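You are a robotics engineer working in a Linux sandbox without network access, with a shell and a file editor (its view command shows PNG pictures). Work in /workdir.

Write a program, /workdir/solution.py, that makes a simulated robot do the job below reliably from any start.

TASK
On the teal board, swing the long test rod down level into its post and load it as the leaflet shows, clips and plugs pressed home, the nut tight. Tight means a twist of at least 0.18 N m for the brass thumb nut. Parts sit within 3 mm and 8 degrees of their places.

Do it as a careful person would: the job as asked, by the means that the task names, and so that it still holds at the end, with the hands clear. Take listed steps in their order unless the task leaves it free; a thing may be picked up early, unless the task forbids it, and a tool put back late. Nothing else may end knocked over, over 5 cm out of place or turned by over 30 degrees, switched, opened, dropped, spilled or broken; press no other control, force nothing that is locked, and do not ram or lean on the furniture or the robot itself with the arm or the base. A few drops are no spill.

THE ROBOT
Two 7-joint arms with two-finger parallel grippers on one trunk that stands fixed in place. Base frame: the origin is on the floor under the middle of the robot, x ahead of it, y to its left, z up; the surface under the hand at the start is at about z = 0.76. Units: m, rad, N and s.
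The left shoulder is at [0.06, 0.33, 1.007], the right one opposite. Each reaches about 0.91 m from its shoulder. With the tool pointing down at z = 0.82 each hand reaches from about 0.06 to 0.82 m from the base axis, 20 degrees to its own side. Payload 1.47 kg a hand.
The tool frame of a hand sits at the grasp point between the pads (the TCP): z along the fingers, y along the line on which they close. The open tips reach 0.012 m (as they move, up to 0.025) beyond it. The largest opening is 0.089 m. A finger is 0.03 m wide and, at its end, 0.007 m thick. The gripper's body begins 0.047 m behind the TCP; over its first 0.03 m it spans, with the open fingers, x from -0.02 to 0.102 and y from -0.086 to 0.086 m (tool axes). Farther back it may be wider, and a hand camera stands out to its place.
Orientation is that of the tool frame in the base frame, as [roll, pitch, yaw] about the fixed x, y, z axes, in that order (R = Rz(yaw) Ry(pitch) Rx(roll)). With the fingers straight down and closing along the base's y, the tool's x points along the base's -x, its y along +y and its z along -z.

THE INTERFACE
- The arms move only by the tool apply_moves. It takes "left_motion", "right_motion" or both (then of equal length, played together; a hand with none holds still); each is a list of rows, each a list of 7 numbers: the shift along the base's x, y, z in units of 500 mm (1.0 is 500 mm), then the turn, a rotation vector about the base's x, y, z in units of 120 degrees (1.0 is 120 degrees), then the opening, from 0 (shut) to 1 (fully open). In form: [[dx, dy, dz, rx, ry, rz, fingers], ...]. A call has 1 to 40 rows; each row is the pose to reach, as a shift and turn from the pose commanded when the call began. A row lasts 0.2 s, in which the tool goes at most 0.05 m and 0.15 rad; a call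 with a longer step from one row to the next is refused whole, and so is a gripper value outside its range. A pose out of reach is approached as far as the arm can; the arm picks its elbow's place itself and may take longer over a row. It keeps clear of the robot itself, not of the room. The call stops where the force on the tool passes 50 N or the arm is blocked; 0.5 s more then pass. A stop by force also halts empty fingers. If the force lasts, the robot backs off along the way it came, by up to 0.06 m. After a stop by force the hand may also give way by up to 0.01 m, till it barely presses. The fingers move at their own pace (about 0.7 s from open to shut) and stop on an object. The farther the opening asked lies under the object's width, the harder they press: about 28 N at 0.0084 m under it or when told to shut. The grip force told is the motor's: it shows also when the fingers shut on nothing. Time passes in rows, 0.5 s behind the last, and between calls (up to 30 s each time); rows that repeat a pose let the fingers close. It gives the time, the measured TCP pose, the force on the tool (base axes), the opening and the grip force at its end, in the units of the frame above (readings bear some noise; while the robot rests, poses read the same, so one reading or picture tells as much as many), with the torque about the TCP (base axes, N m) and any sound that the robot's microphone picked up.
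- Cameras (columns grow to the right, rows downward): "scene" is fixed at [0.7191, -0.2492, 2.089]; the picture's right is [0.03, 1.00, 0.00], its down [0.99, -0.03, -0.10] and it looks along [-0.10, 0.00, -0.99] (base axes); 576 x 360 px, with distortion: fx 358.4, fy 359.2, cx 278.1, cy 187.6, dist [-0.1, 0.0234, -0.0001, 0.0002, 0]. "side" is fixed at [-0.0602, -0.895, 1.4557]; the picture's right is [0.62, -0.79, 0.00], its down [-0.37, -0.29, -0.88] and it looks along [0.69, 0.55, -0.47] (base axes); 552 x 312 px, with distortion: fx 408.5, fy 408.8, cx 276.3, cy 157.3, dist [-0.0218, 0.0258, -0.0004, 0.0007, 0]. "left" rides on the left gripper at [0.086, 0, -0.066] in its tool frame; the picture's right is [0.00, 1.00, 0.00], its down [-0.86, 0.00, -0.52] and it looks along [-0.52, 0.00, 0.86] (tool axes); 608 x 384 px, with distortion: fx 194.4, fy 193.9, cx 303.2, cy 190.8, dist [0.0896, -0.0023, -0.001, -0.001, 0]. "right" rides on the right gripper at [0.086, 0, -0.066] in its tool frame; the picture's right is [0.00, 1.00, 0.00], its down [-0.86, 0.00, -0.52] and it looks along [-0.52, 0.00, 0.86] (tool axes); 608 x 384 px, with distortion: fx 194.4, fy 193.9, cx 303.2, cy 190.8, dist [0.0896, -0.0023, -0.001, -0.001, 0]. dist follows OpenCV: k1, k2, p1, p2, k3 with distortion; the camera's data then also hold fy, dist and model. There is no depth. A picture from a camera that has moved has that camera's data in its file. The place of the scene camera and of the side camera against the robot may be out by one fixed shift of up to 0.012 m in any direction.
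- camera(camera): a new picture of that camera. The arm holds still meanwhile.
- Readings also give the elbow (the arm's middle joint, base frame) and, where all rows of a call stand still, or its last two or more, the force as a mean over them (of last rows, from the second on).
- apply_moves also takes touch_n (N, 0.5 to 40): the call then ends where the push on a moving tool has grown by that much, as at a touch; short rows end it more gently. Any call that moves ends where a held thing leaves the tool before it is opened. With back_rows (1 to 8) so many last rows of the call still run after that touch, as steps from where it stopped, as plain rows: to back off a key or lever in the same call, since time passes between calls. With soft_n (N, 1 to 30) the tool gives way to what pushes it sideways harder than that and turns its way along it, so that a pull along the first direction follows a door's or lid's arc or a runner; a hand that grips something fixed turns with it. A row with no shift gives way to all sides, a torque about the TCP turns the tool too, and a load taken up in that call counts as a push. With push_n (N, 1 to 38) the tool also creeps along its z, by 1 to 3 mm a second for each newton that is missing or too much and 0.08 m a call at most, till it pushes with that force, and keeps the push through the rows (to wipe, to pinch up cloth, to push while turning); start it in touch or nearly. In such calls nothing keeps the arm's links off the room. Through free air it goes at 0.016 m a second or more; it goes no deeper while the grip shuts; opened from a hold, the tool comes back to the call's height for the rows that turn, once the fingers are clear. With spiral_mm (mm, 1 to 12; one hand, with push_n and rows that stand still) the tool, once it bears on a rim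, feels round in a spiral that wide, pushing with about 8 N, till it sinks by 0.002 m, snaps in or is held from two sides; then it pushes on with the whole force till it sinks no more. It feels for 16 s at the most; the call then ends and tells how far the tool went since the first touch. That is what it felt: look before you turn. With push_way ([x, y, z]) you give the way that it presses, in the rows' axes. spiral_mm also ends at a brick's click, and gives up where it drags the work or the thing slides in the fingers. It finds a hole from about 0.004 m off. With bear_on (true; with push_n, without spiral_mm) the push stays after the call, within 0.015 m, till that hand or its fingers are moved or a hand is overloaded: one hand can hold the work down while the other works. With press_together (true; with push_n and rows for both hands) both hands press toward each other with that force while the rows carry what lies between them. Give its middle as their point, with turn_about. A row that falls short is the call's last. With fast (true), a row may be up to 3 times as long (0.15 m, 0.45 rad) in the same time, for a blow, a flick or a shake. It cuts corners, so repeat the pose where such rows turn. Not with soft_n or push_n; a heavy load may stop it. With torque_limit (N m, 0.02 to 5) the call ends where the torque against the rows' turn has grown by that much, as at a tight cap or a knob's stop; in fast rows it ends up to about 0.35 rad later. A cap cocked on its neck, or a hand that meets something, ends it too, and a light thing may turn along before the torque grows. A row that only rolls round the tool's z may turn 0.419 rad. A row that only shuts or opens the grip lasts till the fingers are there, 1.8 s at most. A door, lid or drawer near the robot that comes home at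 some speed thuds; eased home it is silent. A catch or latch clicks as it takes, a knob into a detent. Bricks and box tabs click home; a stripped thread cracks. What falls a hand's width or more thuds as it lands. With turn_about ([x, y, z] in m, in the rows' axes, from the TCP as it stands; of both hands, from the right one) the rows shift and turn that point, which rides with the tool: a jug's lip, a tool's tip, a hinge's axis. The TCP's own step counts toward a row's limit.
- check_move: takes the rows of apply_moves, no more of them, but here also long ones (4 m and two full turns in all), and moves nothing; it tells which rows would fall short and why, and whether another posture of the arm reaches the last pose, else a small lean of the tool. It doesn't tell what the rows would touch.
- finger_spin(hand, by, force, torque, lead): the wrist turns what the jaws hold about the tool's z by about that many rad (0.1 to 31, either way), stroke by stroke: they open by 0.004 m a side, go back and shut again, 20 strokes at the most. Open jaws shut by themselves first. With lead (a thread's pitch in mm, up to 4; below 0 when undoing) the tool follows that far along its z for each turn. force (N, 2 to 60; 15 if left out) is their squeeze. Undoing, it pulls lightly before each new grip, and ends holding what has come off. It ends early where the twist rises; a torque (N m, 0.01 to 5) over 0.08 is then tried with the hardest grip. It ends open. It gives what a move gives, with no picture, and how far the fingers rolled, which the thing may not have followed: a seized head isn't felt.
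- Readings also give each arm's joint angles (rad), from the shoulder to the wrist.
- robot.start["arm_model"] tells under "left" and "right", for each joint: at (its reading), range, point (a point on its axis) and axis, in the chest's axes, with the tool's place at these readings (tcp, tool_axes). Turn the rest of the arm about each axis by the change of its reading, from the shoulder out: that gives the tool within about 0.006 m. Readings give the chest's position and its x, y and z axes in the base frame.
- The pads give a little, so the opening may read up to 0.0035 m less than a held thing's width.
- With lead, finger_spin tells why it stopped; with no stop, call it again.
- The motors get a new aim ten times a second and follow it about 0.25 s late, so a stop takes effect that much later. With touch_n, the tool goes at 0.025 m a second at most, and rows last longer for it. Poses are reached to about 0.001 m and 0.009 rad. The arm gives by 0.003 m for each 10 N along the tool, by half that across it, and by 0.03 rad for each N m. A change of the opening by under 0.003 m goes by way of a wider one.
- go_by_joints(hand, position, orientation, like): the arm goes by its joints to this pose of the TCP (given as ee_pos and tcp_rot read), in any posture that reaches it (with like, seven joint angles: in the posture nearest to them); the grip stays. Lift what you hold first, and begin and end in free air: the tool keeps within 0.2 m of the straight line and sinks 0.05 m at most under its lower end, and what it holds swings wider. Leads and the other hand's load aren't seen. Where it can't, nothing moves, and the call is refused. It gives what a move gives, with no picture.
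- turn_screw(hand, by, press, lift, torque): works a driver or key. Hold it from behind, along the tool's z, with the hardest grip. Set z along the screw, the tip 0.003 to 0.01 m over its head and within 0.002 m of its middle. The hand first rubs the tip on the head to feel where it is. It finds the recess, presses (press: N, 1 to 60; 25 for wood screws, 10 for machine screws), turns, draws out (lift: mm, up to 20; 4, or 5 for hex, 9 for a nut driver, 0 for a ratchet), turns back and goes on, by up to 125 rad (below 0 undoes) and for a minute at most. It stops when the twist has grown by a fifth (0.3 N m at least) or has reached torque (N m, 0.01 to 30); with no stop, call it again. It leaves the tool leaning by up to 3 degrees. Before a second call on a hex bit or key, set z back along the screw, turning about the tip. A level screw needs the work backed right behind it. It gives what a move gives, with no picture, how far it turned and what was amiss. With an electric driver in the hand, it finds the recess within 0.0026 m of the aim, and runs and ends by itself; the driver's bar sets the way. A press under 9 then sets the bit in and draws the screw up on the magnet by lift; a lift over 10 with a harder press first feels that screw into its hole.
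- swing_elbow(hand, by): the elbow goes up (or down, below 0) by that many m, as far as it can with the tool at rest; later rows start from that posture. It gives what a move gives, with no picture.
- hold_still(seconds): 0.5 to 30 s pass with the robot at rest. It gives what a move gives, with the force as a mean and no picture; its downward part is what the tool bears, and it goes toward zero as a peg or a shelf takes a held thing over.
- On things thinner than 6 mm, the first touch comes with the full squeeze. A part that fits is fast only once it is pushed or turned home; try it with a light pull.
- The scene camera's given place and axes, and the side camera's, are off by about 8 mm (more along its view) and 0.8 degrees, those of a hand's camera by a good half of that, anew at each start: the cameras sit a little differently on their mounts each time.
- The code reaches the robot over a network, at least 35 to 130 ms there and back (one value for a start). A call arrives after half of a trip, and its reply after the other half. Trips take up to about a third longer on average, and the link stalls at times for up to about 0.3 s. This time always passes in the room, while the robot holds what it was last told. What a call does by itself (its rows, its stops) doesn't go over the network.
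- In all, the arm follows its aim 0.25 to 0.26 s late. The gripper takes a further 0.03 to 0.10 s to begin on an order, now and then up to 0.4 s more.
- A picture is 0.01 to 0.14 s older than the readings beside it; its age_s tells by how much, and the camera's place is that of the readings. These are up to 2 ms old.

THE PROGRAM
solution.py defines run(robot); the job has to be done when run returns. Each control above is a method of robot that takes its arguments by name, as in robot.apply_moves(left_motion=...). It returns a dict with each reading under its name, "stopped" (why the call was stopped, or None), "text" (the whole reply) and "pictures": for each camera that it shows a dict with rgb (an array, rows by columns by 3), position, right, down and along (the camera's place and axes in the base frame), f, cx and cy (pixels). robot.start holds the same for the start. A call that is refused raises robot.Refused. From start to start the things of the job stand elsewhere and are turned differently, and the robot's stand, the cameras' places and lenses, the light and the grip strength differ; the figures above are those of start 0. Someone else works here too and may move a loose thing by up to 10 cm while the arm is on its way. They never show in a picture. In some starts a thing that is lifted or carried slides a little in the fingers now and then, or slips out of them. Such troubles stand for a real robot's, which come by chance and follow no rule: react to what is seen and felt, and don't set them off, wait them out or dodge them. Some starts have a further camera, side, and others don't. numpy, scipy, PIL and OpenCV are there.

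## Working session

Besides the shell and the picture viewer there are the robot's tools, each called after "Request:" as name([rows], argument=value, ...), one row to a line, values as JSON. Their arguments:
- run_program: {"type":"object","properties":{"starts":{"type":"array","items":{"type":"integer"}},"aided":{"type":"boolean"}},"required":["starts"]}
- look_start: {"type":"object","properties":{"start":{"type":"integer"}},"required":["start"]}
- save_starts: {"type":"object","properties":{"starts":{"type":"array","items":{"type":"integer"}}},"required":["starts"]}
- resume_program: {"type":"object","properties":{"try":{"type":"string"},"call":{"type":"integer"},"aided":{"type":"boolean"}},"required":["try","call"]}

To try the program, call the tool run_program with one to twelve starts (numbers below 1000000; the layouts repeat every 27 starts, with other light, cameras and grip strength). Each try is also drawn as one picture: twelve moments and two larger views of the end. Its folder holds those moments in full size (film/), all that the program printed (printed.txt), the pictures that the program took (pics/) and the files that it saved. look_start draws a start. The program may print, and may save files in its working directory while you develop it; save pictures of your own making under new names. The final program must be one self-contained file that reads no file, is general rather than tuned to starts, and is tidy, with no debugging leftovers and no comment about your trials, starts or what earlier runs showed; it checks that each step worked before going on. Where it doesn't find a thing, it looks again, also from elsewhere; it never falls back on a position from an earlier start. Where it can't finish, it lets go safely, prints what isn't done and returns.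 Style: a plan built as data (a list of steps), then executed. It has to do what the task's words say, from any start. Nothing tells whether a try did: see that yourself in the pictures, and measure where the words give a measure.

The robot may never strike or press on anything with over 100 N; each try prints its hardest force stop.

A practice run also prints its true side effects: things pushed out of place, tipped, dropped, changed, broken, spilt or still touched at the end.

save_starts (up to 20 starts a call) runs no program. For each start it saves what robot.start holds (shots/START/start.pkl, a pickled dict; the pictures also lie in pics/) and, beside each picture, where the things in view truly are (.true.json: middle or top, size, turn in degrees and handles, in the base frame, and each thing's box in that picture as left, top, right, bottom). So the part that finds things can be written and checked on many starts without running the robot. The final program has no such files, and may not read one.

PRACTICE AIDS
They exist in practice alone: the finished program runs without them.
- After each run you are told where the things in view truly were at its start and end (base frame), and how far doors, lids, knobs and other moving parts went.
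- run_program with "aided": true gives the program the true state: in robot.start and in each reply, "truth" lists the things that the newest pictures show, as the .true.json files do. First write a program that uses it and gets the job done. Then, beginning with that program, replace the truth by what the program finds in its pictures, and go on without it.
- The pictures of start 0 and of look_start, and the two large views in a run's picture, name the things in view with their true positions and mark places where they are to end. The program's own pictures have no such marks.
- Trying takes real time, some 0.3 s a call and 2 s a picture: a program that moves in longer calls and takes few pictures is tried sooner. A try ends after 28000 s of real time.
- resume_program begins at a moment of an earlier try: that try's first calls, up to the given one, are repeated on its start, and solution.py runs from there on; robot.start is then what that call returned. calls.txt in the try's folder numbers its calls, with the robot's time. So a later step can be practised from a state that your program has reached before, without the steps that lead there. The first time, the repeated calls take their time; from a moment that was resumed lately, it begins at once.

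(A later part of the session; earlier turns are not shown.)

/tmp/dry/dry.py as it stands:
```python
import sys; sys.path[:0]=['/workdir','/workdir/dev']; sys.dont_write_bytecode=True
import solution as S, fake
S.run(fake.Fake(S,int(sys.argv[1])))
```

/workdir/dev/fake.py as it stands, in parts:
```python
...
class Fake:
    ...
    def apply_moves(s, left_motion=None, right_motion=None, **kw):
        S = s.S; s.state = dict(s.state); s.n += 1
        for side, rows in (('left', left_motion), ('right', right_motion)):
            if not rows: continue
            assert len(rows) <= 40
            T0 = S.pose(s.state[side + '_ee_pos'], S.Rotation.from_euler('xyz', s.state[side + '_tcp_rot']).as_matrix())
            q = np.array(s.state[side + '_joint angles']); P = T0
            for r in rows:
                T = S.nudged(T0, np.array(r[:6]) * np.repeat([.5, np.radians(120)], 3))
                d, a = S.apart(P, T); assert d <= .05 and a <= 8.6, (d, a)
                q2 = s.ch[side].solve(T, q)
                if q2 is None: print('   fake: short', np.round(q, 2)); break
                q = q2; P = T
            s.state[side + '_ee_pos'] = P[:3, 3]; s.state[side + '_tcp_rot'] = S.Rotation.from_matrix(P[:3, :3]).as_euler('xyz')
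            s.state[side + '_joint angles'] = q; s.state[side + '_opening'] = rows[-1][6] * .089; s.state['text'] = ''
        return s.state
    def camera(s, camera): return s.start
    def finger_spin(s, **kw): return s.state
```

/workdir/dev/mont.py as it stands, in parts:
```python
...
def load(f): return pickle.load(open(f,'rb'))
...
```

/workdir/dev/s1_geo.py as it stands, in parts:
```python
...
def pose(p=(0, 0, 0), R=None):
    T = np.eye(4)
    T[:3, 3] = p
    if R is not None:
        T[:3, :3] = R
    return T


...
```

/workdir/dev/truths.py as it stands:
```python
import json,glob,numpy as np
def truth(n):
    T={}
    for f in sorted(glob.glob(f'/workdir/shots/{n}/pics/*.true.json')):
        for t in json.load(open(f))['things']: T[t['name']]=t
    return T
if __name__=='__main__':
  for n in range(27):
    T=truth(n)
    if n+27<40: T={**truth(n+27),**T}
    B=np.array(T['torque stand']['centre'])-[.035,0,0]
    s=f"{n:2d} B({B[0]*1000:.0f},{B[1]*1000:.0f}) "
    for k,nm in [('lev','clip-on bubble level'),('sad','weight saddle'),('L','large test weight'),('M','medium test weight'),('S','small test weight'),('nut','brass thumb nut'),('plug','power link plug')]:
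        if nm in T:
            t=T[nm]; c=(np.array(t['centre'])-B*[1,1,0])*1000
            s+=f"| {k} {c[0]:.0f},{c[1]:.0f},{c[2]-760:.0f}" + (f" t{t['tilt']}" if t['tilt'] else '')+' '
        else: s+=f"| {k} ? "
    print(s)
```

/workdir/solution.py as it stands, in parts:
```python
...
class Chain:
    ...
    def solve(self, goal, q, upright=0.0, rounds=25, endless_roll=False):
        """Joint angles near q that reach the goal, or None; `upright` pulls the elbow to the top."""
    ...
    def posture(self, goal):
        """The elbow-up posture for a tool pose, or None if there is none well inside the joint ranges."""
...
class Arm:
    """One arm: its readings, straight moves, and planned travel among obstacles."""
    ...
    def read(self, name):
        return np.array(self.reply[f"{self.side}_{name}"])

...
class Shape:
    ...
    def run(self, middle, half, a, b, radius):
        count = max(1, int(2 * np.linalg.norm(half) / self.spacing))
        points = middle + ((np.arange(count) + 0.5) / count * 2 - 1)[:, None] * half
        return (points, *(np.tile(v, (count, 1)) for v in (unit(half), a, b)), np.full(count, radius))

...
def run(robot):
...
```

View /workdir/start0/pics/000_side.png

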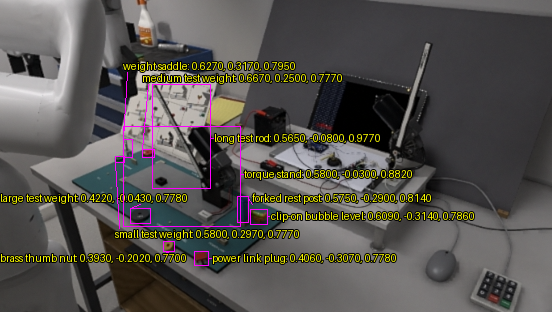

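```bash
cd /workdir; python3 dev/truths.py; python3 -c "
import pickle,numpy as np
s=pickle.load(open('shots/3/start.pkl','rb'))
np.set_printoptions(precision=3,suppress=True)
m=s['arm_model']['left']
for k in m: print(k,np.array(m[k]))
"; ls runs/006_start12; head -40 runs/006_start12/calls.txt | cut -c1-250
```

```text
 0 B(545,-30) | lev 64,-284,26 | sad 82,347,35 | L -123,-13,18 | M 122,280,17 | S 35,327,17 | nut -152,-172,10 t25 | plug -139,-277,18 t90 
 1 B(495,-30) | lev 115,-282,26 | sad 136,229,47 | L 39,320,18 | M -42,364,5 | S -79,-2,17 | nut -149,144,12 t56 | plug 39,-349,14 t90 
 2 B(495,20) | lev -112,-47,26 | sad 57,328,47 | L -11,294,18 | M -91,99,17 | S -103,297,17 | nut 56,-303,19 | plug 75,-223,18 t90 
 3 B(445,20) | lev -158,-233,14 | sad -126,17,47 | L 6,296,18 | M -153,224,12 t22 | S -110,313,17 | nut -111,-339,12 t52 | plug 142,-139,19 t117 
 4 B(445,-30) | lev -156,114,14 | sad -124,313,47 | L 43,378,6 | M -124,238,17 | S -83,-80,17 | nut -70,-32,19 | plug -131,-340,14 t94 
 5 B(495,-130) | lev -69,-316,26 | sad -5,281,47 | L 109,307,18 | M -106,336,15 t30 | S -144,241,15 t51 | nut -117,-264,19 | plug 28,-336,18 
 6 B(495,-30) | lev -45,-375,8 t90 | sad 204,-5,11 t90 | L -106,222,18 | M -129,-36,17 | S 104,288,17 | nut -158,45,7 | plug -67,-105,20 t79 
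 7 B(495,-80) | lev -77,-43,26 | sad -99,285,47 | L -123,144,18 | M -16,342,13 t23 | S 99,303,17 | nut 152,-53,13 t90 | plug -119,-311,18 t90 
 8 B(545,70) | lev -120,-28,26 | sad 146,392,11 t90 | L -111,33,18 | M -129,273,17 | S -10,377,5 | nut -85,-132,19 | plug 54,-313,18 t90 
 9 B(545,70) | lev 65,-322,26 | sad -104,277,47 | L 95,258,18 | M -153,-14,12 t22 | S -157,230,5 | nut -24,-286,19 | plug -98,-76,18 t90 
10 B(545,-30) | lev 116,-308,26 | sad 32,319,47 | L 102,262,18 | M -99,-71,17 | S -102,304,17 | nut -130,72,19 | plug -158,8,18 
11 B(545,-80) | lev -66,-363,8 t90 | sad -37,242,47 | L -104,4,18 | M -18,375,5 | S -155,-112,5 | nut -138,221,19 | plug 56,-354,18 
12 B(495,-30) | lev -84,124,26 | sad -122,276,47 | L -2,375,6 | M 126,282,17 | S -145,-215,14 t45 | nut -100,23,19 | plug 9,-360,18 
13 B(495,-80) | lev 23,-325,26 | sad -59,357,35 | L 119,269,18 | M -138,173,17 | S -57,246,17 | nut -149,-57,12 t52 | plug -108,-135,18 t90 
14 B(545,20) | lev -125,38,26 | sad 129,307,47 | L -24,294,18 | M -124,287,17 | S -134,102,17 | nut -152,-309,13 t90 | plug -33,-333,18 t116 
15 B(445,-30) | lev -86,56,26 | sad -37,398,11 t90 | L -103,313,18 | M -82,212,17 | S -120,131,17 | nut -134,-133,19 | plug -112,-258,18 t90 
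16 B(495,-130) | lev 179,-15,22 t90 | sad 125,276,47 | L -89,231,18 | M -150,207,13 t25 | S -145,-141,14 t48 | nut -75,-1,19 | plug 118,-289,18 t90 
17 B(545,-80) | lev -100,-260,26 | sad -45,385,11 t90 | L 26,306,18 | M 120,278,17 | S -139,22,17 | nut -160,-41,7 | plug 69,-223,18 t90 
18 B(545,20) | lev -25,-278,26 | sad -121,270,47 | L -93,140,18 | M 83,368,5 | S -147,-29,13 t37 | nut -95,64,19 | plug 71,-242,18 t90 
19 B(495,-80) | lev 44,-352,8 t90 | sad 192,69,11 t90 | L 12,285,18 | M -152,-16,13 t23 | S -150,288,12 t31 | nut -76,-294,19 | plug 137,-191,19 t78 
20 B(495,-80) | lev -129,-93,26 | sad -59,223,47 | L -117,79,18 | M 23,324,17 | S -85,-30,17 | nut 110,-267,19 | plug -105,-278,18 t90 
21 B(545,-80) | lev -21,-272,26 | sad 136,-22,47 | L -123,309,18 | M -139,87,17 | S -146,232,13 t40 | nut 67,-309,19 | plug -92,-61,18 t90 
22 B(595,-80) | lev 28,-354,14 | sad 83,231,47 | L -64,367,6 | M 89,342,13 t23 | S -110,271,17 | nut 106,-224,19 | plug -15,-294,18 t90 
23 B(495,70) | lev 127,-271,26 | sad 123,264,47 | L -144,250,17 t26 | M 48,302,17 | S -117,154,17 | nut -130,-45,19 | plug -3,-271,18 t90 
24 B(595,-80) | lev -94,6,26 | sad -42,325,47 | L 84,341,14 t19 | M -126,244,17 | S -74,-133,17 | nut 149,17,12 t50 | plug 101,-270,18 t90 
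25 B(495,-130) | lev -143,-347,8 t90 | sad 130,285,47 | L 28,376,6 | M -149,85,13 t26 | S -94,199,17 | nut 58,-347,7 | plug 63,-308,18 t90 
26 B(545,70) | lev -153,-301,14 | sad -5,238,47 | L -91,276,18 | M -113,206,17 | S -104,41,17 | nut -98,-318,19 | plug 110,-271,18 t90 
at [ 0.942 -0.477 -0.49   2.023 -0.217  1.547 -2.636]
range [[-3.054  3.054]
 [-2.025  2.059]
 [-3.054  3.054]
 [-0.052  3.159]
 [-3.054  3.054]
 [-1.658  3.107]
 [-3.054  3.054]]
point [[ 0.06   0.33   0.   ]
 [ 0.06   0.33   0.   ]
 [-0.019  0.439  0.26 ]
 [ 0.025  0.42   0.282]
 [ 0.335  0.268  0.349]
 [ 0.335  0.268  0.349]
 [ 0.401  0.231  0.252]]
axis [[ 0.     0.    -1.   ]
 [ 0.809  0.588  0.   ]
 [ 0.27  -0.371 -0.888]
 [ 0.468  0.857 -0.216]
 [-0.875  0.484  0.024]
 [ 0.484  0.875 -0.   ]
 [ 0.     0.     1.   ]]
slides [False False False False False False False]
tcp [0.401 0.231 0.102]
tool_axes [[-1.  0.  0.]
 [ 0.  1.  0.]
 [-0.  0. -1.]]
Lov0.pkl
Lov1.pkl
Lov2.pkl
Rov0.pkl
Rov1.pkl
Rov2.pkl
bubble_at.pkl
bubble_done.pkl
bubble_held.pkl
bubble_hover.pkl
bubble_over.pkl
calls.txt
film
film.png
hand0.pkl
hand1.pkl
hand2.pkl
large_at.pkl
large_held.pkl
large_hover.pkl
large_over.pkl
mounts.pk
pics
printed.txt
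psock0.pkl
psock1.pkl
rest_at.pkl
rest_done.pkl
rest_held.pkl
rest_hover.pkl
rest_over.pkl
rod_at.pkl
rod_done.pkl
rod_hover.pkl
rod_over.pkl
rodv0.pkl
rodv1.pkl
rodv2.pkl
solution.py
tenon0.pkl
tenon1.pkl
weight_at.pkl
weight_done.pkl
weight_held.pkl
weight_hover.pkl
weight_over.pkl
1 4.1 s apply_moves
2 8.0 s apply_moves
3 11.3 s apply_moves
4 11.4 s camera
5 15.5 s apply_moves
6 15.6 s camera
7 19.4 s apply_moves
8 19.5 s camera
9 24.1 s apply_moves
10 26.7 s apply_moves
11 30.1 s apply_moves
12 30.2 s camera
13 34.3 s apply_moves
14 34.4 s camera
15 38.2 s apply_moves
16 38.3 s camera
17 42.9 s apply_moves
18 45.7 s apply_moves
19 45.8 s camera
20 49.8 s apply_moves
21 49.9 s camera
22 54.7 s apply_moves
23 60.6 s apply_moves
24 62.6 s apply_moves
25 62.7 s camera
26 64.1 s apply_moves
27 65.6 s apply_moves
28 67.0 s apply_moves
29 68.4 s apply_moves
30 69.8 s apply_moves
31 71.2 s apply_moves
32 71.3 s camera
33 72.7 s apply_moves
34 74.9 s apply_moves
35 75.0 s camera
36 79.2 s apply_moves
37 84.9 s apply_moves
38 87.3 s apply_moves
39 87.4 s camera
40 91.2 s apply_moves
```

```bash
cd /workdir; python3 - <<'E'
import re
s=open('dev/fake.py').read()
s=s.replace("q2 = s.ch[side].solve(T, q)\n","q2 = s.ch[side].solve(T, q * [1, 1, .8, 1, 1, 1, 1], upright=.5)\n")
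open('dev/fake.py','w').write(s)
E
cat dev/s[1-7]_*.py dev/ex6.py > solution.py; cd /tmp/dry; time python3 dry.py 3; time python3 dry.py 29
```

```text
start left 0.0 0
start right 0.0 0
ov right 0.0 1
ov right 0.0 2
   fake: short [ 0.95  1.05 -1.5   1.96  1.1   1.32  3.05]
ov right 0.0 2
ov left 0.0 3
ov left 0.0 4
   fake: short [ 1.18  1.09 -1.53  1.84  1.07  1.62  3.05]
ov left 0.0 5
board [-2.01 -1.12  0.    0.    0.   -2.1 ] [array([ 1.02, -2.92, -1.21, -8.13, -5.92, -0.5 ]), array([-1.02,  1.19,  3.77, -4.18,  1.47,  1.37])]
small weight left 0.0 8
small weight left 0.0 9
large test weight no camera could be brought to a view
medium test weight no free way for the left hand
weight saddle no camera could be brought to a view
power link plug no free way for the left hand
clip-on bubble level no camera could be brought to a view
brass thumb nut no free way for the left hand
start left 0.0 0
start right 0.0 0
ov right 0.0 1
ov right 0.0 1
   fake: short [ 0.51  1.1  -1.3   1.57  1.07  1.59  3.05]
ov right 0.0 2
ov left 0.0 3
ov left 0.0 4
   fake: short [ 0.9   1.15 -1.42  1.18  1.02  1.76  3.05]
ov left 0.0 4
board [-1.02 -2.58  0.    0.    0.   -3.63] [array([ -0.87,  -1.37,   2.02,  -7.58, -10.32,  -0.84]), array([ 4.34, -1.14, -1.74, -2.61,  4.92,  0.74])]
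   fake: short [ 0.31  0.96 -0.04  0.86 -0.09  1.3   2.39]
weight saddle left 0.0 6
   fake: short [ 0.05  1.3  -0.09  0.85 -0.25  1.   -0.85]
weight saddle no camera could be brought to a view
small test weight no camera could be brought to a view
large test weight no camera could be brought to a view
medium test weight no camera could be brought to a view
clip-on bubble level no free way for the left hand
power link plug no free way for the left hand
brass thumb nut no free way for the left hand
real	0m17.117s
user	0m17.124s
sys	0m0.112s

real	0m13.346s
user	0m13.448s
sys	0m0.088s
```

```bash
cd /tmp/dry; cat > dbg.py <<'E'
import sys; sys.path[:0]=['/workdir','/workdir/dev']; sys.dont_write_bytecode=True
import solution as S, fake, numpy as np
o=S.Arm.sweep
last={}
def sw(self,A,qa,B,qb):
    r=o(self,A,qa,B,qb); last['x']=(qa,qb,r); return r
S.Arm.sweep=sw
t=S.Arm.travel
def tr(self,goal,rest=3):
    print('travel',self.side,self.read('joint angles'),'->',self.chain.posture(goal), goal[:3,3])
    try: t(self,goal,rest)
    finally: print('    sweep',last['x'][0],last['x'][1],len(last['x'][2][0]),'end',self.read('joint angles'))
S.Arm.travel=tr
S.run(fake.Fake(S,int(sys.argv[1])))
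E
python3 dbg.py 3 | head -50
```

```text
start left 0.0 0
start right 0.0 0
travel left [ 0.94 -0.48 -0.49  2.02 -0.22  1.55 -2.64] -> [-0.63 -0.9  -0.    2.47 -0.    1.57 -2.2 ] [0.24 0.46 1.06]
    sweep [ 0.94 -0.48 -0.49  2.02 -0.22  1.55 -2.64] [-0.63 -0.9  -0.    2.47 -0.    1.57 -2.2 ] 14 end [-0.45 -0.91 -0.11  2.47 -0.08  1.57 -2.08]
travel right [ 0.74 -0.23 -0.07  1.91 -0.02  1.47 -2.47] -> [ 0.6  -0.35 -0.01  2.46  0.29  0.95 -1.32] [ 0.35 -0.08  0.96]
    sweep [ 0.74 -0.23 -0.07  1.91 -0.02  1.47 -2.47] [ 0.6  -0.35 -0.01  2.46  0.29  0.95 -1.32] 12 end [ 0.56 -0.35  0.02  2.46  0.3   0.96 -1.33]
ov right 0.0 1
travel right [ 0.74 -0.23 -0.07  1.91 -0.02  1.47 -2.47] -> [ 0.16 -0.44 -0.    2.43  0.    1.14  0.16] [ 0.4  -0.27  0.98]
    sweep [ 0.22 -0.27  0.09  2.73 -0.35  0.74  1.98] [ 0.16 -0.44 -0.    2.43  0.    1.14  0.16] 13 end [ 0.28 -0.44 -0.1   2.43 -0.05  1.14  0.21]
ov right 0.0 1
travel right [ 0.74 -0.23 -0.07  1.91 -0.02  1.47 -2.47] -> [ 0.09  0.08  0.    1.98 -0.    1.08  1.49] [ 0.55 -0.28  0.96]
   fake: short [ 0.95  1.05 -1.5   1.96  1.1   1.32  3.05]
    sweep [ 1.06  1.   -1.63  2.04  1.03  1.37  3.04] [ 0.1  -0.04  0.    2.01  0.    1.18  1.49] 23 end [ 0.07  0.08  0.02  1.97 -0.    1.08  1.49]
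ov right 0.0 2
travel right [ 0.74 -0.23 -0.07  1.91 -0.02  1.47 -2.47] -> [-0.63 -0.9  -0.    2.47 -0.    1.57 -2.2 ] [ 0.24 -0.46  1.06]
    sweep [-0.67  0.09 -0.1   2.08  0.01  0.97  2.19] [-0.63 -0.9  -0.    2.47 -0.    1.57 -2.2 ] 34 end [-0.38 -0.91 -0.14  2.47 -0.11  1.58 -2.04]
travel left [-0.45 -0.91 -0.11  2.47 -0.08  1.57 -2.08] -> [ 0.41 -0.48 -0.02  2.54  0.29  1.04 -1.5 ] [0.35 0.15 0.96]
    sweep [-0.45 -0.91 -0.11  2.47 -0.08  1.57 -2.08] [ 0.41 -0.48 -0.02  2.54  0.29  1.04 -1.5 ] 10 end [ 0.22 -0.48  0.16  2.54  0.38  1.06 -1.57]
ov left 0.0 3
travel left [ 0.94 -0.48 -0.49  2.02 -0.22  1.55 -2.64] -> [ 0.04 -0.58  0.    2.67 -0.02  0.79  0.05] [0.42 0.32 0.96]
    sweep [ 0.28 -0.43  0.18  2.85 -0.51  0.62  2.29] [ 0.04 -0.58  0.    2.67 -0.02  0.79  0.05] 12 end [ 0.27 -0.6  -0.21  2.67 -0.19  0.81  0.19]
ov left 0.0 4
travel left [ 0.94 -0.48 -0.49  2.02 -0.22  1.55 -2.64] -> [ 0.28  0.19  0.    1.84 -0.    1.11  2.02] [0.57 0.19 0.96]
   fake: short [ 1.18  1.09 -1.53  1.84  1.07  1.62  3.05]
    sweep [ 1.18  1.1  -1.65  1.77  1.05  1.76  3.05] [ 0.28  0.19  0.    1.84 -0.    1.11  2.02] 21 end [ 0.24  0.19  0.03  1.84 -0.01  1.11  2.03]
ov left 0.0 5
board [-2.01 -1.12  0.    0.    0.   -2.1 ] [array([ 1.02, -2.92, -1.21, -8.13, -5.92, -0.5 ]), array([-1.02,  1.19,  3.77, -4.18,  1.47,  1.37])]
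travel left [ 0.94 -0.48 -0.49  2.02 -0.22  1.55 -2.64] -> [-0.21 -0.17 -0.02  2.69  0.25  0.82 -2.52] [0.35 0.37 0.82]
    sweep [ 0.01  0.2  -0.09  2.09  0.28  1.02  2.55] [-0.21 -0.17 -0.02  2.69  0.25  0.82 -2.52] 37 end [-0.21 -0.17 -0.03  2.69  0.25  0.82 -2.52]
small weight left 0.0 7
travel left [ 0.94 -0.48 -0.49  2.02 -0.22  1.55 -2.64] -> [ 0.09 -0.01  0.    2.46 -0.14  1.2  -0.17] [0.34 0.33 0.83]
    sweep [ 1.93  0.21 -1.83  2.42  0.04  1.22 -0.59] [ 0.09 -0.01  0.    2.46 -0.14  1.2  -0.17] 4 end [ 0.14 -0.01 -0.05  2.46 -0.14  1.2  -0.17]
small weight left 0.0 8
travel left [ 0.94 -0.48 -0.49  2.02 -0.22  1.55 -2.64] -> [-0.01  0.04 -0.    2.44  0.    0.66 -2.45] [0.47 0.33 0.83]
    sweep [ 0.94 -0.48 -0.49  2.02 -0.22  1.55 -2.64] [-0.01  0.04 -0.    2.44  0.    0.66 -2.45] 9 end [-0.26  0.99 -0.03  1.94  0.09  0.73 -0.02]
travel left [-0.26  0.99 -0.03  1.94  0.09  0.73 -0.02] -> [-0.02  0.02 -0.    2.47  0.    0.65 -2.12] [0.46 0.34 0.83]
    sweep [ 0.94 -0.48 -0.49  2.02 -0.22  1.55 -2.64] [-0.01  0.04 -0.    2.44  0.    0.66 -2.45] 9 end [-0.26  0.99 -0.03  1.94  0.09  0.73 -0.02]
travel left [-0.26  0.99 -0.03  1.94  0.09  0.73 -0.02] -> [-0.03 -0.01 -0.    2.5   0.    0.65 -1.78] [0.46 0.34 0.83]
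    sweep [ 0.94 -0.48 -0.49  2.02 -0.22  1.55 -2.64] [-0.01  0.04 -0.    2.44  0.    0.66 -2.45] 9 end [-0.26  0.99 -0.03  1.94  0.09  0.73 -0.02]
travel left [-0.26  0.99 -0.03  1.94  0.09  0.73 -0.02] -> [-0.03 -0.03 -0.    2.53 -0.    0.64 -1.43] [0.45 0.34 0.83]
    sweep [ 0.94 -0.48 -0.49  2.02 -0.22  1.55 -2.64] [-0.01  0.04 -0.    2.44  0.    0.66 -2.45] 9 end [-0.26  0.99 -0.03  1.94  0.09  0.73 -0.02]
travel left [-0.26  0.99 -0.03  1.94  0.09  0.73 -0.02] -> [-0.03 -0.06 -0.    2.56 -0.    0.64 -1.07] [0.44 0.34 0.83]
    sweep [ 0.94 -0.48 -0.49  2.02 -0.22  1.55 -2.64] [-0.01  0.04 -0.    2.44  0.    0.66 -2.45] 9 end [-0.26  0.99 -0.03  1.94  0.09  0.73 -0.02]
travel left [-0.26  0.99 -0.03  1.94  0.09  0.73 -0.02] -> [ 0.04 -0.06  0.03  2.58 -0.45  0.56 -1.64] [0.46 0.33 0.83]
    sweep [ 0.94 -0.48 -0.49  2.02 -0.22  1.55 -2.64] [-0.01  0.04 -0.    2.44  0.    0.66 -2.45] 9 end [-0.26  0.99 -0.03  1.94  0.09  0.73 -0.02]
large test weight no camera could be brought to a view
travel left [-0.26  0.99 -0.03  1.94  0.09  0.73 -0.02] -> [-0.63 -0.9  -0.    2.47 -0.    1.57 -2.2 ] [0.24 0.46 1.06]
    sweep [ 0.94 -0.48 -0.49  2.02 -0.22  1.55 -2.64] [-0.01  0.04 -0.    2.44  0.    0.66 -2.45] 9 end [-0.26  0.99 -0.03  1.94  0.09  0.73 -0.02]
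medium test weight no free way for the left hand
travel left [-0.26  0.99 -0.03  1.94  0.09  0.73 -0.02] -> [ 0.79 -0.14 -0.    2.54 -0.    0.74 -0.95] [0.32 0.06 0.86]Exception ignored on flushing sys.stdout:
BrokenPipeError: [Errno 32] Broken pipe
```

```bash
cd /workdir; python3 - <<'E'
s=open('dev/fake.py').read()
s=s.replace("    def camera(s, camera): return s.start\n","""    def camera(s, camera):
        S = s.S; r = dict(s.state); pic = dict(s.start['pictures'][camera])
        if camera in s.ch:
            C = S.pose(r[camera + '_ee_pos'], S.Rotation.from_euler('xyz', r[camera + '_tcp_rot']).as_matrix()) @ S.CAMERA_MOUNT
            pic.update(position=C[:3, 3], right=C[:3, 0], down=C[:3, 1], along=C[:3, 2]); pic['rgb'] = pic['rgb'] * 0
        r['pictures'] = {camera: pic}
        return r
""")
open('dev/fake.py','w').write(s)
E
cd /tmp/dry; time python3 dry.py 3; time python3 dry.py 29
```

```text
start left 0.0 0
start right 0.0 0
ov right 0.0 1
ov right 0.0 1
ov right 0.0 1
ov left 0.0 2
ov left 0.0 2
ov left 0.0 2
board [-1.97 -1.1   0.    0.    0.   -2.1 ] [array([ 1.  , -2.95, -1.24, -8.23, -5.98, -0.51]), array([-0.97,  1.21,  3.8 , -4.17,  1.25,  1.37])]
small weight left 0.0 4
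small weight left 0.0 4
large weight left 0.0 5
large weight left 0.0 5
medium weight left 0.0 6
medium weight left 0.0 7
weight saddle left 0.0 8
weight saddle left 0.0 8
power plug right 0.0 10
power plug right 0.0 11
bubble level left 0.0 14
bubble level left 0.0 15
thumb nut left 0.0 16
thumb nut left 0.0 16
start left 0.0 0
start right 0.0 0
ov right 0.0 1
ov right 0.0 1
ov right 0.0 2
ov left 0.0 2
ov left 0.0 3
ov left 0.0 3
board [-1.04 -2.55  0.    0.    0.   -3.57] [array([-1.  , -1.4 ,  1.86, -7.66, -9.91, -0.88]), array([ 4.45, -1.13, -1.73, -2.6 ,  4.71,  0.69])]
weight saddle left 0.0 5
weight saddle left 0.0 6
small weight left 0.0 7
small weight left 0.0 8
large weight left 0.0 9
large weight left 0.0 9
medium weight left 0.0 10
medium weight left 0.0 11
bubble level left 0.0 12
bubble level left 0.0 13
power plug right 0.0 14
power plug right 0.0 15
thumb nut right 0.0 15
thumb nut right 0.0 16
real	0m16.517s
user	0m16.584s
sys	0m0.128s

real	0m16.267s
user	0m16.374s
sys	0m0.084s
```

Request:
run_program(starts=[54,55,56,57,58,59,60,61,62,63,64,65], aided=true)

```text
start 54: the program crashed; ended at 8 s after 3 calls; force stops 0; side effects: none; picture: runs/009_start54/film.png
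truly, at the start (base frame, m): large test weight middle [0.422, -0.043, 0.778], turned -34.0 degrees; medium test weight middle [0.667, 0.25, 0.777], turned -117.0 degrees; small test weight middle [0.58, 0.297, 0.777], turned 148.0 degrees; forked rest post middle [0.575, -0.29, 0.814], turned -90.0 degrees; weight saddle middle [0.627, 0.317, 0.795], turned -97.0 degrees; brass thumb nut middle [0.393, -0.202, 0.77], turned -124.0 degrees; clip-on bubble level middle [0.609, -0.314, 0.786], turned -77.0 degrees; power link plug middle [0.406, -0.307, 0.778], turned 150.0 degrees; long test rod middle [0.565, -0.08, 0.977], turned to 54.8 degrees (shut 0.0, open 55.0); torque stand middle [0.58, -0.03, 0.882], turned -90.0 degrees; torque test kit board middle [0.545, -0.03, 0.775], turned -90.0 degrees
truly, at the end (base frame, m): large test weight middle [0.422, -0.043, 0.778], turned -34.0 degrees; medium test weight middle [0.667, 0.25, 0.777], turned -117.0 degrees; small test weight middle [0.58, 0.297, 0.777], turned 148.0 degrees; forked rest post middle [0.575, -0.29, 0.814], turned -90.0 degrees; weight saddle middle [0.627, 0.317, 0.795], turned -97.0 degrees; brass thumb nut middle [0.393, -0.202, 0.77], turned -124.0 degrees; clip-on bubble level middle [0.609, -0.314, 0.786], turned -77.0 degrees; power link plug middle [0.406, -0.307, 0.778], turned 150.0 degrees; long test rod middle [0.565, -0.08, 0.977], turned to 54.8 degrees (shut 0.0, open 55.0); torque stand middle [0.58, -0.03, 0.882], turned -90.0 degrees; torque test kit board middle [0.545, -0.03, 0.775], turned -90.0 degrees; red motor switch middle [0.738, -0.261, 0.878], turned to 12.0 degrees (shut -12.0, open 12.0); black switch box middle [0.738, -0.26, 0.865], turned -90.0 degrees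; red battery lead middle [0.793, -0.1, 0.88]; red crocodile clip middle [0.859, -0.128, 0.963], turned -85.0 degrees; red supply lead middle [0.75, -0.4, 0.861]
truly, parts that move: long test rod turns from 0 (shut) to 55 (open) degrees: 54.8 at the start, 54.8 to 54.8 on the way, 54.8 at the end; red motor switch turns from -12 (shut) to 12 (open) degrees: 12 at the start, 12 to 12 on the way, 12 at the end
start left 0.0 0
start right 0.0 0
Traceback (most recent call last):
  File "solution.py", line 979, in run
    ps.append(keep(b.overview(getattr(b, side), *spec), 'ov'))
                   ~~~~~~~~~~^^^^^^^^^^^^^^^^^^^^^^^^^
  File "solution.py", line 941, in overview
    return self.look([arm], apply(self.board, np.array(target) * MM), 0.28, rating)
           ~~~~~~~~~^^^^^^^^^^^^^^^^^^^^^^^^^^^^^^^^^^^^^^^^^^^^^^^^^^^^^^^^^^^^^^^
  File "solution.py", line 933, in look
    return self.picture(arm)
           ~~~~~~~~~~~~^^^^^
  File "solution.py", line 887, in picture
    tool = nudged(told, offset(told, arm.tool) / 2)
                                     ^^^^^^^^
  File "solution.py", line 226, in tool
    return pose(self.read("ee_pos"), Rotation.from_euler("xyz", self.read("tcp_rot")).as_matrix())
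                ~~~~~~~~~^^^^^^^^^^
  File "solution.py", line 222, in read
    return np.array(self.reply[f"{self.side}_{name}"])
                    ~~~~~~~~~~^^^^^^^^^^^^^^^^^^^^^^^
KeyError: 'right_ee_pos'

start 55: the program crashed; ended at 9 s after 3 calls; force stops 0; side effects: none; picture: runs/009_start55/film.png
truly, at the start (base frame, m): large test weight middle [0.534, 0.29, 0.778], turned -13.0 degrees; medium test weight middle [0.453, 0.334, 0.765], turned 63.0 degrees; small test weight middle [0.416, -0.032, 0.777], turned 85.0 degrees; forked rest post middle [0.525, -0.29, 0.814], turned -90.0 degrees; weight saddle middle [0.631, 0.199, 0.807], turned 76.0 degrees; brass thumb nut middle [0.346, 0.114, 0.772], turned -112.0 degrees; clip-on bubble level middle [0.61, -0.312, 0.786], turned -14.0 degrees; power link plug middle [0.534, -0.379, 0.774], turned 141.0 degrees; long test rod middle [0.515, -0.08, 0.977], turned to 54.8 degrees (shut 0.0, open 55.0); torque stand middle [0.53, -0.03, 0.882], turned -90.0 degrees; torque test kit board middle [0.495, -0.03, 0.775], turned -90.0 degrees
truly, at the end (base frame, m): large test weight middle [0.534, 0.29, 0.778], turned -13.0 degrees; medium test weight middle [0.453, 0.334, 0.765], turned 63.0 degrees; small test weight middle [0.416, -0.032, 0.777], turned 85.0 degrees; forked rest post middle [0.525, -0.29, 0.814], turned -90.0 degrees; weight saddle middle [0.631, 0.199, 0.807], turned 76.0 degrees; brass thumb nut middle [0.346, 0.114, 0.772], turned -112.0 degrees; clip-on bubble level middle [0.61, -0.312, 0.786], turned -14.0 degrees; power link plug middle [0.534, -0.379, 0.774], turned 141.0 degrees; long test rod middle [0.515, -0.08, 0.977], turned to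 54.8 degrees (shut 0.0, open 55.0); torque stand middle [0.53, -0.03, 0.882], turned -90.0 degrees; torque test kit board middle [0.495, -0.03, 0.775], turned -90.0 degrees; red motor switch middle [0.688, -0.261, 0.878], turned to 12.0 degrees (shut -12.0, open 12.0); black switch box middle [0.688, -0.26, 0.865], turned -90.0 degrees; red battery lead middle [0.743, -0.1, 0.88]; red crocodile clip middle [0.809, -0.128, 0.963], turned -85.0 degrees; red supply lead middle [0.7, -0.4, 0.861]
truly, parts that move: long test rod turns from 0 (shut) to 55 (open) degrees: 54.8 at the start, 54.8 to 54.8 on the way, 54.8 at the end; red motor switch turns from -12 (shut) to 12 (open) degrees: 12 at the start, 12 to 12 on the way, 12 at the end
start left 0.0 0
start right 0.0 0
Traceback (most recent call last):
  File "solution.py", line 979, in run
    ps.append(keep(b.overview(getattr(b, side), *spec), 'ov'))
                   ~~~~~~~~~~^^^^^^^^^^^^^^^^^^^^^^^^^
  File "solution.py", line 941, in overview
    return self.look([arm], apply(self.board, np.array(target) * MM), 0.28, rating)
           ~~~~~~~~~^^^^^^^^^^^^^^^^^^^^^^^^^^^^^^^^^^^^^^^^^^^^^^^^^^^^^^^^^^^^^^^
  File "solution.py", line 933, in look
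    return self.picture(arm)
           ~~~~~~~~~~~~^^^^^
  File "solution.py", line 887, in picture
    tool = nudged(told, offset(told, arm.tool) / 2)
                                     ^^^^^^^^
  File "solution.py", line 226, in tool
    return pose(self.read("ee_pos"), Rotation.from_euler("xyz", self.read("tcp_rot")).as_matrix())
                ~~~~~~~~~^^^^^^^^^^
  File "solution.py", line 222, in read
    return np.array(self.reply[f"{self.side}_{name}"])
                    ~~~~~~~~~~^^^^^^^^^^^^^^^^^^^^^^^
KeyError: 'right_ee_pos'

start 56: the program crashed; ended at 13 s after 4 calls; force stops 0; side effects: none; picture: runs/009_start56/film.png
truly, at the start (base frame, m): large test weight middle [0.484, 0.314, 0.778], turned -165.0 degrees; medium test weight middle [0.404, 0.119, 0.777], turned 127.0 degrees; small test weight middle [0.392, 0.317, 0.777], turned 134.0 degrees; forked rest post middle [0.525, -0.24, 0.814], turned -90.0 degrees; weight saddle middle [0.552, 0.348, 0.807], turned -21.0 degrees; brass thumb nut middle [0.551, -0.283, 0.779], turned 169.0 degrees; clip-on bubble level middle [0.383, -0.027, 0.786], turned -21.0 degrees; power link plug middle [0.57, -0.203, 0.778], turned -99.0 degrees; long test rod middle [0.515, -0.03, 0.977], turned to 54.8 degrees (shut 0.0, open 55.0); torque stand middle [0.53, 0.02, 0.882], turned -90.0 degrees; torque test kit board middle [0.495, 0.02, 0.775], turned -90.0 degrees; red motor switch middle [0.688, -0.211, 0.878], turned to 12.0 degrees (shut -12.0, open 12.0); red battery lead middle [0.743, -0.05, 0.88]; black switch box middle [0.688, -0.21, 0.865], turned -90.0 degrees
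truly, at the end (base frame, m): large test weight middle [0.484, 0.314, 0.778], turned -165.0 degrees; medium test weight middle [0.404, 0.119, 0.777], turned 127.0 degrees; small test weight middle [0.392, 0.317, 0.777], turned 134.0 degrees; forked rest post middle [0.525, -0.24, 0.814], turned -90.0 degrees; weight saddle middle [0.552, 0.348, 0.807], turned -21.0 degrees; brass thumb nut middle [0.551, -0.283, 0.779], turned 169.0 degrees; clip-on bubble level middle [0.383, -0.027, 0.786], turned -21.0 degrees; power link plug middle [0.57, -0.203, 0.778], turned -99.0 degrees; long test rod middle [0.515, -0.03, 0.977], turned to 54.8 degrees (shut 0.0, open 55.0); torque stand middle [0.53, 0.02, 0.882], turned -90.0 degrees; torque test kit board middle [0.495, 0.02, 0.775], turned -90.0 degrees; red motor switch middle [0.688, -0.211, 0.878], turned to 12.0 degrees (shut -12.0, open 12.0); black switch box middle [0.688, -0.21, 0.865], turned -90.0 degrees; red battery lead middle [0.743, -0.05, 0.88]; red crocodile clip middle [0.809, -0.078, 0.963], turned -85.0 degrees; red supply lead middle [0.7, -0.35, 0.861]
truly, parts that move: long test rod turns from 0 (shut) to 55 (open) degrees: 54.8 at the start, 54.8 to 54.8 on the way, 54.8 at the end; red motor switch turns from -12 (shut) to 12 (open) degrees: 12 at the start, 12 to 12 on the way, 12 at the end
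start left 0.0 0
start right 0.0 0
Traceback (most recent call last):
  File "solution.py", line 979, in run
    ps.append(keep(b.overview(getattr(b, side), *spec), 'ov'))
                   ~~~~~~~~~~^^^^^^^^^^^^^^^^^^^^^^^^^
  File "solution.py", line 941, in overview
    return self.look([arm], apply(self.board, np.array(target) * MM), 0.28, rating)
           ~~~~~~~~~^^^^^^^^^^^^^^^^^^^^^^^^^^^^^^^^^^^^^^^^^^^^^^^^^^^^^^^^^^^^^^^
  File "solution.py", line 933, in look
    return self.picture(arm)
           ~~~~~~~~~~~~^^^^^
  File "solution.py", line 887, in picture
    tool = nudged(told, offset(told, arm.tool) / 2)
                                     ^^^^^^^^
  File "solution.py", line 226, in tool
    return pose(self.read("ee_pos"), Rotation.from_euler("xyz", self.read("tcp_rot")).as_matrix())
                ~~~~~~~~~^^^^^^^^^^
  File "solution.py", line 222, in read
    return np.array(self.reply[f"{self.side}_{name}"])
                    ~~~~~~~~~~^^^^^^^^^^^^^^^^^^^^^^^
KeyError: 'right_ee_pos'

start 57: the program crashed; ended at 8 s after 3 calls; force stops 0; side effects: none; picture: runs/009_start57/film.png
truly, at the start (base frame, m): large test weight middle [0.451, 0.316, 0.778], turned -99.0 degrees; medium test weight middle [0.292, 0.244, 0.772], turned 30.0 degrees; small test weight middle [0.335, 0.333, 0.777], turned -71.0 degrees; forked rest post middle [0.475, -0.24, 0.814], turned -90.0 degrees; weight saddle middle [0.319, 0.037, 0.807], turned 128.0 degrees; brass thumb nut middle [0.334, -0.319, 0.772], turned 179.0 degrees; clip-on bubble level middle [0.287, -0.213, 0.774], turned 90.0 degrees; power link plug middle [0.587, -0.12, 0.779], turned 124.0 degrees; long test rod middle [0.465, -0.03, 0.977], turned to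 54.8 degrees (shut 0.0, open 55.0); torque stand middle [0.48, 0.02, 0.882], turned -90.0 degrees; torque test kit board middle [0.445, 0.02, 0.775], turned -90.0 degrees; red motor switch middle [0.638, -0.211, 0.878], turned to 12.0 degrees (shut -12.0, open 12.0); black switch box middle [0.638, -0.21, 0.865], turned -90.0 degrees; red battery lead middle [0.693, -0.05, 0.88]; red crocodile clip middle [0.759, -0.078, 0.963], turned -85.0 degrees
truly, at the end (base frame, m): large test weight middle [0.451, 0.316, 0.778], turned -99.0 degrees; medium test weight middle [0.292, 0.244, 0.772], turned 30.0 degrees; small test weight middle [0.335, 0.333, 0.777], turned -71.0 degrees; forked rest post middle [0.475, -0.24, 0.814], turned -90.0 degrees; weight saddle middle [0.319, 0.037, 0.807], turned 128.0 degrees; brass thumb nut middle [0.334, -0.319, 0.772], turned 179.0 degrees; clip-on bubble level middle [0.287, -0.213, 0.774], turned 90.0 degrees; power link plug middle [0.587, -0.12, 0.779], turned 124.0 degrees; long test rod middle [0.465, -0.03, 0.977], turned to 54.8 degrees (shut 0.0, open 55.0); torque stand middle [0.48, 0.02, 0.882], turned -90.0 degrees; torque test kit board middle [0.445, 0.02, 0.775], turned -90.0 degrees; red motor switch middle [0.638, -0.211, 0.878], turned to 12.0 degrees (shut -12.0, open 12.0); black switch box middle [0.638, -0.21, 0.865], turned -90.0 degrees; red battery lead middle [0.693, -0.05, 0.88]; red crocodile clip middle [0.759, -0.078, 0.963], turned -85.0 degrees; red supply lead middle [0.65, -0.35, 0.861]
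truly, parts that move: long test rod turns from 0 (shut) to 55 (open) degrees: 54.8 at the start, 54.8 to 54.8 on the way, 54.8 at the end; red motor switch turns from -12 (shut) to 12 (open) degrees: 12 at the start, 12 to 12 on the way, 12 at the end
start left 0.0 0
start right 0.0 0
Traceback (most recent call last):
  File "solution.py", line 979, in run
    ps.append(keep(b.overview(getattr(b, side), *spec), 'ov'))
                   ~~~~~~~~~~^^^^^^^^^^^^^^^^^^^^^^^^^
  File "solution.py", line 941, in overview
    return self.look([arm], apply(self.board, np.array(target) * MM), 0.28, rating)
           ~~~~~~~~~^^^^^^^^^^^^^^^^^^^^^^^^^^^^^^^^^^^^^^^^^^^^^^^^^^^^^^^^^^^^^^^
  File "solution.py", line 933, in look
    return self.picture(arm)
           ~~~~~~~~~~~~^^^^^
  File "solution.py", line 887, in picture
    tool = nudged(told, offset(told, arm.tool) / 2)
                                     ^^^^^^^^
  File "solution.py", line 226, in tool
    return pose(self.read("ee_pos"), Rotation.from_euler("xyz", self.read("tcp_rot")).as_matrix())
                ~~~~~~~~~^^^^^^^^^^
  File "solution.py", line 222, in read
    return np.array(self.reply[f"{self.side}_{name}"])
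                    ~~~~~~~~~~^^^^^^^^^^^^^^^^^^^^^^^
KeyError: 'right_ee_pos'

start 58: the program crashed; ended at 8 s after 3 calls; force stops 0; side effects: none; picture: runs/009_start58/film.png
truly, at the start (base frame, m): large test weight middle [0.488, 0.348, 0.766], turned 45.0 degrees; medium test weight middle [0.321, 0.208, 0.777], turned -94.0 degrees; small test weight middle [0.362, -0.11, 0.777], turned 180.0 degrees; forked rest post middle [0.475, -0.29, 0.814], turned -90.0 degrees; weight saddle middle [0.321, 0.283, 0.807], turned -32.0 degrees; brass thumb nut middle [0.375, -0.062, 0.779], turned -40.0 degrees; clip-on bubble level middle [0.289, 0.084, 0.774], turned -95.0 degrees; power link plug middle [0.314, -0.37, 0.774], turned 81.0 degrees; long test rod middle [0.465, -0.08, 0.977], turned to 54.8 degrees (shut 0.0, open 55.0); torque stand middle [0.48, -0.03, 0.882], turned -90.0 degrees; torque test kit board middle [0.445, -0.03, 0.775], turned -90.0 degrees; red battery lead middle [0.693, -0.1, 0.88]; red motor switch middle [0.638, -0.26, 0.878], turned to 12.0 degrees (shut -12.0, open 12.0); red crocodile clip middle [0.759, -0.128, 0.963], turned -85.0 degrees; black switch box middle [0.638, -0.26, 0.865], turned -90.0 degrees
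truly, at the end (base frame, m): large test weight middle [0.488, 0.348, 0.766], turned 45.0 degrees; medium test weight middle [0.321, 0.208, 0.777], turned -94.0 degrees; small test weight middle [0.362, -0.11, 0.777], turned 180.0 degrees; forked rest post middle [0.475, -0.29, 0.814], turned -90.0 degrees; weight saddle middle [0.321, 0.283, 0.807], turned -32.0 degrees; brass thumb nut middle [0.375, -0.062, 0.779], turned -40.0 degrees; clip-on bubble level middle [0.289, 0.084, 0.774], turned -95.0 degrees; power link plug middle [0.314, -0.37, 0.774], turned 81.0 degrees; long test rod middle [0.465, -0.08, 0.977], turned to 54.8 degrees (shut 0.0, open 55.0); torque stand middle [0.48, -0.03, 0.882], turned -90.0 degrees; torque test kit board middle [0.445, -0.03, 0.775], turned -90.0 degrees; red motor switch middle [0.638, -0.26, 0.878], turned to 12.0 degrees (shut -12.0, open 12.0); black switch box middle [0.638, -0.26, 0.865], turned -90.0 degrees; red battery lead middle [0.693, -0.1, 0.88]; red crocodile clip middle [0.759, -0.128, 0.963], turned -85.0 degrees; red supply lead middle [0.65, -0.4, 0.861]
truly, parts that move: long test rod turns from 0 (shut) to 55 (open) degrees: 54.8 at the start, 54.8 to 54.8 on the way, 54.8 at the end; red motor switch turns from -12 (shut) to 12 (open) degrees: 12 at the start, 12 to 12 on the way, 12 at the end
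start left 0.0 0
start right 0.0 0
Traceback (most recent call last):
  File "solution.py", line 979, in run
    ps.append(keep(b.overview(getattr(b, side), *spec), 'ov'))
                   ~~~~~~~~~~^^^^^^^^^^^^^^^^^^^^^^^^^
  File "solution.py", line 941, in overview
    return self.look([arm], apply(self.board, np.array(target) * MM), 0.28, rating)
           ~~~~~~~~~^^^^^^^^^^^^^^^^^^^^^^^^^^^^^^^^^^^^^^^^^^^^^^^^^^^^^^^^^^^^^^^
  File "solution.py", line 933, in look
    return self.picture(arm)
           ~~~~~~~~~~~~^^^^^
  File "solution.py", line 887, in picture
    tool = nudged(told, offset(told, arm.tool) / 2)
                                     ^^^^^^^^
  File "solution.py", line 226, in tool
    return pose(self.read("ee_pos"), Rotation.from_euler("xyz", self.read("tcp_rot")).as_matrix())
                ~~~~~~~~~^^^^^^^^^^
  File "solution.py", line 222, in read
    return np.array(self.reply[f"{self.side}_{name}"])
                    ~~~~~~~~~~^^^^^^^^^^^^^^^^^^^^^^^
KeyError: 'right_ee_pos'

start 59: the program crashed; ended at 8 s after 3 calls; force stops 0; side effects: none; picture: runs/009_start59/film.png
truly, at the start (base frame, m): large test weight middle [0.604, 0.177, 0.778], turned 107.0 degrees; medium test weight middle [0.389, 0.206, 0.775], turned -104.0 degrees; small test weight middle [0.351, 0.111, 0.775], turned 75.0 degrees; forked rest post middle [0.525, -0.39, 0.814], turned -90.0 degrees; weight saddle middle [0.49, 0.151, 0.807], turned -103.0 degrees; brass thumb nut middle [0.378, -0.394, 0.779], turned -139.0 degrees; clip-on bubble level middle [0.426, -0.446, 0.786], turned 41.0 degrees; power link plug middle [0.523, -0.466, 0.778], turned -28.0 degrees; long test rod middle [0.515, -0.18, 0.977], turned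 to 54.8 degrees (shut 0.0, open 55.0); torque stand middle [0.53, -0.13, 0.882], turned -90.0 degrees; torque test kit board middle [0.495, -0.13, 0.775], turned -90.0 degrees
truly, at the end (base frame, m): large test weight middle [0.604, 0.177, 0.778], turned 107.0 degrees; medium test weight middle [0.389, 0.206, 0.775], turned -104.0 degrees; small test weight middle [0.351, 0.111, 0.775], turned 75.0 degrees; forked rest post middle [0.525, -0.39, 0.814], turned -90.0 degrees; weight saddle middle [0.49, 0.151, 0.807], turned -103.0 degrees; brass thumb nut middle [0.378, -0.394, 0.779], turned -139.0 degrees; clip-on bubble level middle [0.426, -0.446, 0.786], turned 41.0 degrees; power link plug middle [0.523, -0.466, 0.778], turned -28.0 degrees; long test rod middle [0.515, -0.18, 0.977], turned to 54.8 degrees (shut 0.0, open 55.0); torque stand middle [0.53, -0.13, 0.882], turned -90.0 degrees; torque test kit board middle [0.495, -0.13, 0.775], turned -90.0 degrees; red motor switch middle [0.688, -0.361, 0.878], turned to 12.0 degrees (shut -12.0, open 12.0); black switch box middle [0.688, -0.36, 0.865], turned -90.0 degrees; red battery lead middle [0.743, -0.2, 0.88]; red crocodile clip middle [0.808, -0.228, 0.963], turned -85.0 degrees; red supply lead middle [0.7, -0.5, 0.861]
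truly, parts that move: long test rod turns from 0 (shut) to 55 (open) degrees: 54.8 at the start, 54.8 to 54.8 on the way, 54.8 at the end; red motor switch turns from -12 (shut) to 12 (open) degrees: 12 at the start, 12 to 12 on the way, 12 at the end
start left 0.0 0
start right 0.0 0
Traceback (most recent call last):
  File "solution.py", line 979, in run
    ps.append(keep(b.overview(getattr(b, side), *spec), 'ov'))
                   ~~~~~~~~~~^^^^^^^^^^^^^^^^^^^^^^^^^
  File "solution.py", line 941, in overview
    return self.look([arm], apply(self.board, np.array(target) * MM), 0.28, rating)
           ~~~~~~~~~^^^^^^^^^^^^^^^^^^^^^^^^^^^^^^^^^^^^^^^^^^^^^^^^^^^^^^^^^^^^^^^
  File "solution.py", line 933, in look
    return self.picture(arm)
           ~~~~~~~~~~~~^^^^^
  File "solution.py", line 887, in picture
    tool = nudged(told, offset(told, arm.tool) / 2)
                                     ^^^^^^^^
  File "solution.py", line 226, in tool
    return pose(self.read("ee_pos"), Rotation.from_euler("xyz", self.read("tcp_rot")).as_matrix())
                ~~~~~~~~~^^^^^^^^^^
  File "solution.py", line 222, in read
    return np.array(self.reply[f"{self.side}_{name}"])
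                    ~~~~~~~~~~^^^^^^^^^^^^^^^^^^^^^^^
KeyError: 'right_ee_pos'

start 60: the program crashed; ended at 8 s after 3 calls; force stops 0; side effects: none; picture: runs/009_start60/film.png
truly, at the start (base frame, m): large test weight middle [0.389, 0.192, 0.778], turned -18.0 degrees; medium test weight middle [0.366, -0.066, 0.777], turned 42.0 degrees; small test weight middle [0.599, 0.258, 0.777], turned -112.0 degrees; forked rest post middle [0.525, -0.29, 0.814], turned -90.0 degrees; weight saddle middle [0.699, -0.035, 0.771], turned 83.0 degrees; brass thumb nut middle [0.337, 0.015, 0.767], turned -87.0 degrees; clip-on bubble level middle [0.45, -0.405, 0.768], turned -145.0 degrees; power link plug middle [0.428, -0.135, 0.78], turned -64.0 degrees; long test rod middle [0.515, -0.08, 0.977], turned to 54.8 degrees (shut 0.0, open 55.0); torque stand middle [0.53, -0.03, 0.882], turned -90.0 degrees; torque test kit board middle [0.495, -0.03, 0.775], turned -90.0 degrees; red motor switch middle [0.688, -0.261, 0.878], turned to 12.0 degrees (shut -12.0, open 12.0); black switch box middle [0.688, -0.26, 0.865], turned -90.0 degrees
truly, at the end (base frame, m): large test weight middle [0.389, 0.192, 0.778], turned -18.0 degrees; medium test weight middle [0.366, -0.066, 0.777], turned 42.0 degrees; small test weight middle [0.599, 0.258, 0.777], turned -112.0 degrees; forked rest post middle [0.525, -0.29, 0.814], turned -90.0 degrees; weight saddle middle [0.699, -0.035, 0.771], turned 83.0 degrees; brass thumb nut middle [0.337, 0.015, 0.767], turned -87.0 degrees; clip-on bubble level middle [0.45, -0.405, 0.768], turned -145.0 degrees; power link plug middle [0.428, -0.135, 0.78], turned -64.0 degrees; long test rod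 middle [0.515, -0.08, 0.977], turned to 54.8 degrees (shut 0.0, open 55.0); torque stand middle [0.53, -0.03, 0.882], turned -90.0 degrees; torque test kit board middle [0.495, -0.03, 0.775], turned -90.0 degrees; red motor switch middle [0.688, -0.261, 0.878], turned to 12.0 degrees (shut -12.0, open 12.0); black switch box middle [0.688, -0.26, 0.865], turned -90.0 degrees; red battery lead middle [0.743, -0.1, 0.88]; red crocodile clip middle [0.809, -0.128, 0.963], turned -85.0 degrees; red supply lead middle [0.7, -0.4, 0.861]
truly, parts that move: long test rod turns from 0 (shut) to 55 (open) degrees: 54.8 at the start, 54.8 to 54.8 on the way, 54.8 at the end; red motor switch turns from -12 (shut) to 12 (open) degrees: 12 at the start, 12 to 12 on the way, 12 at the end
start left 0.0 0
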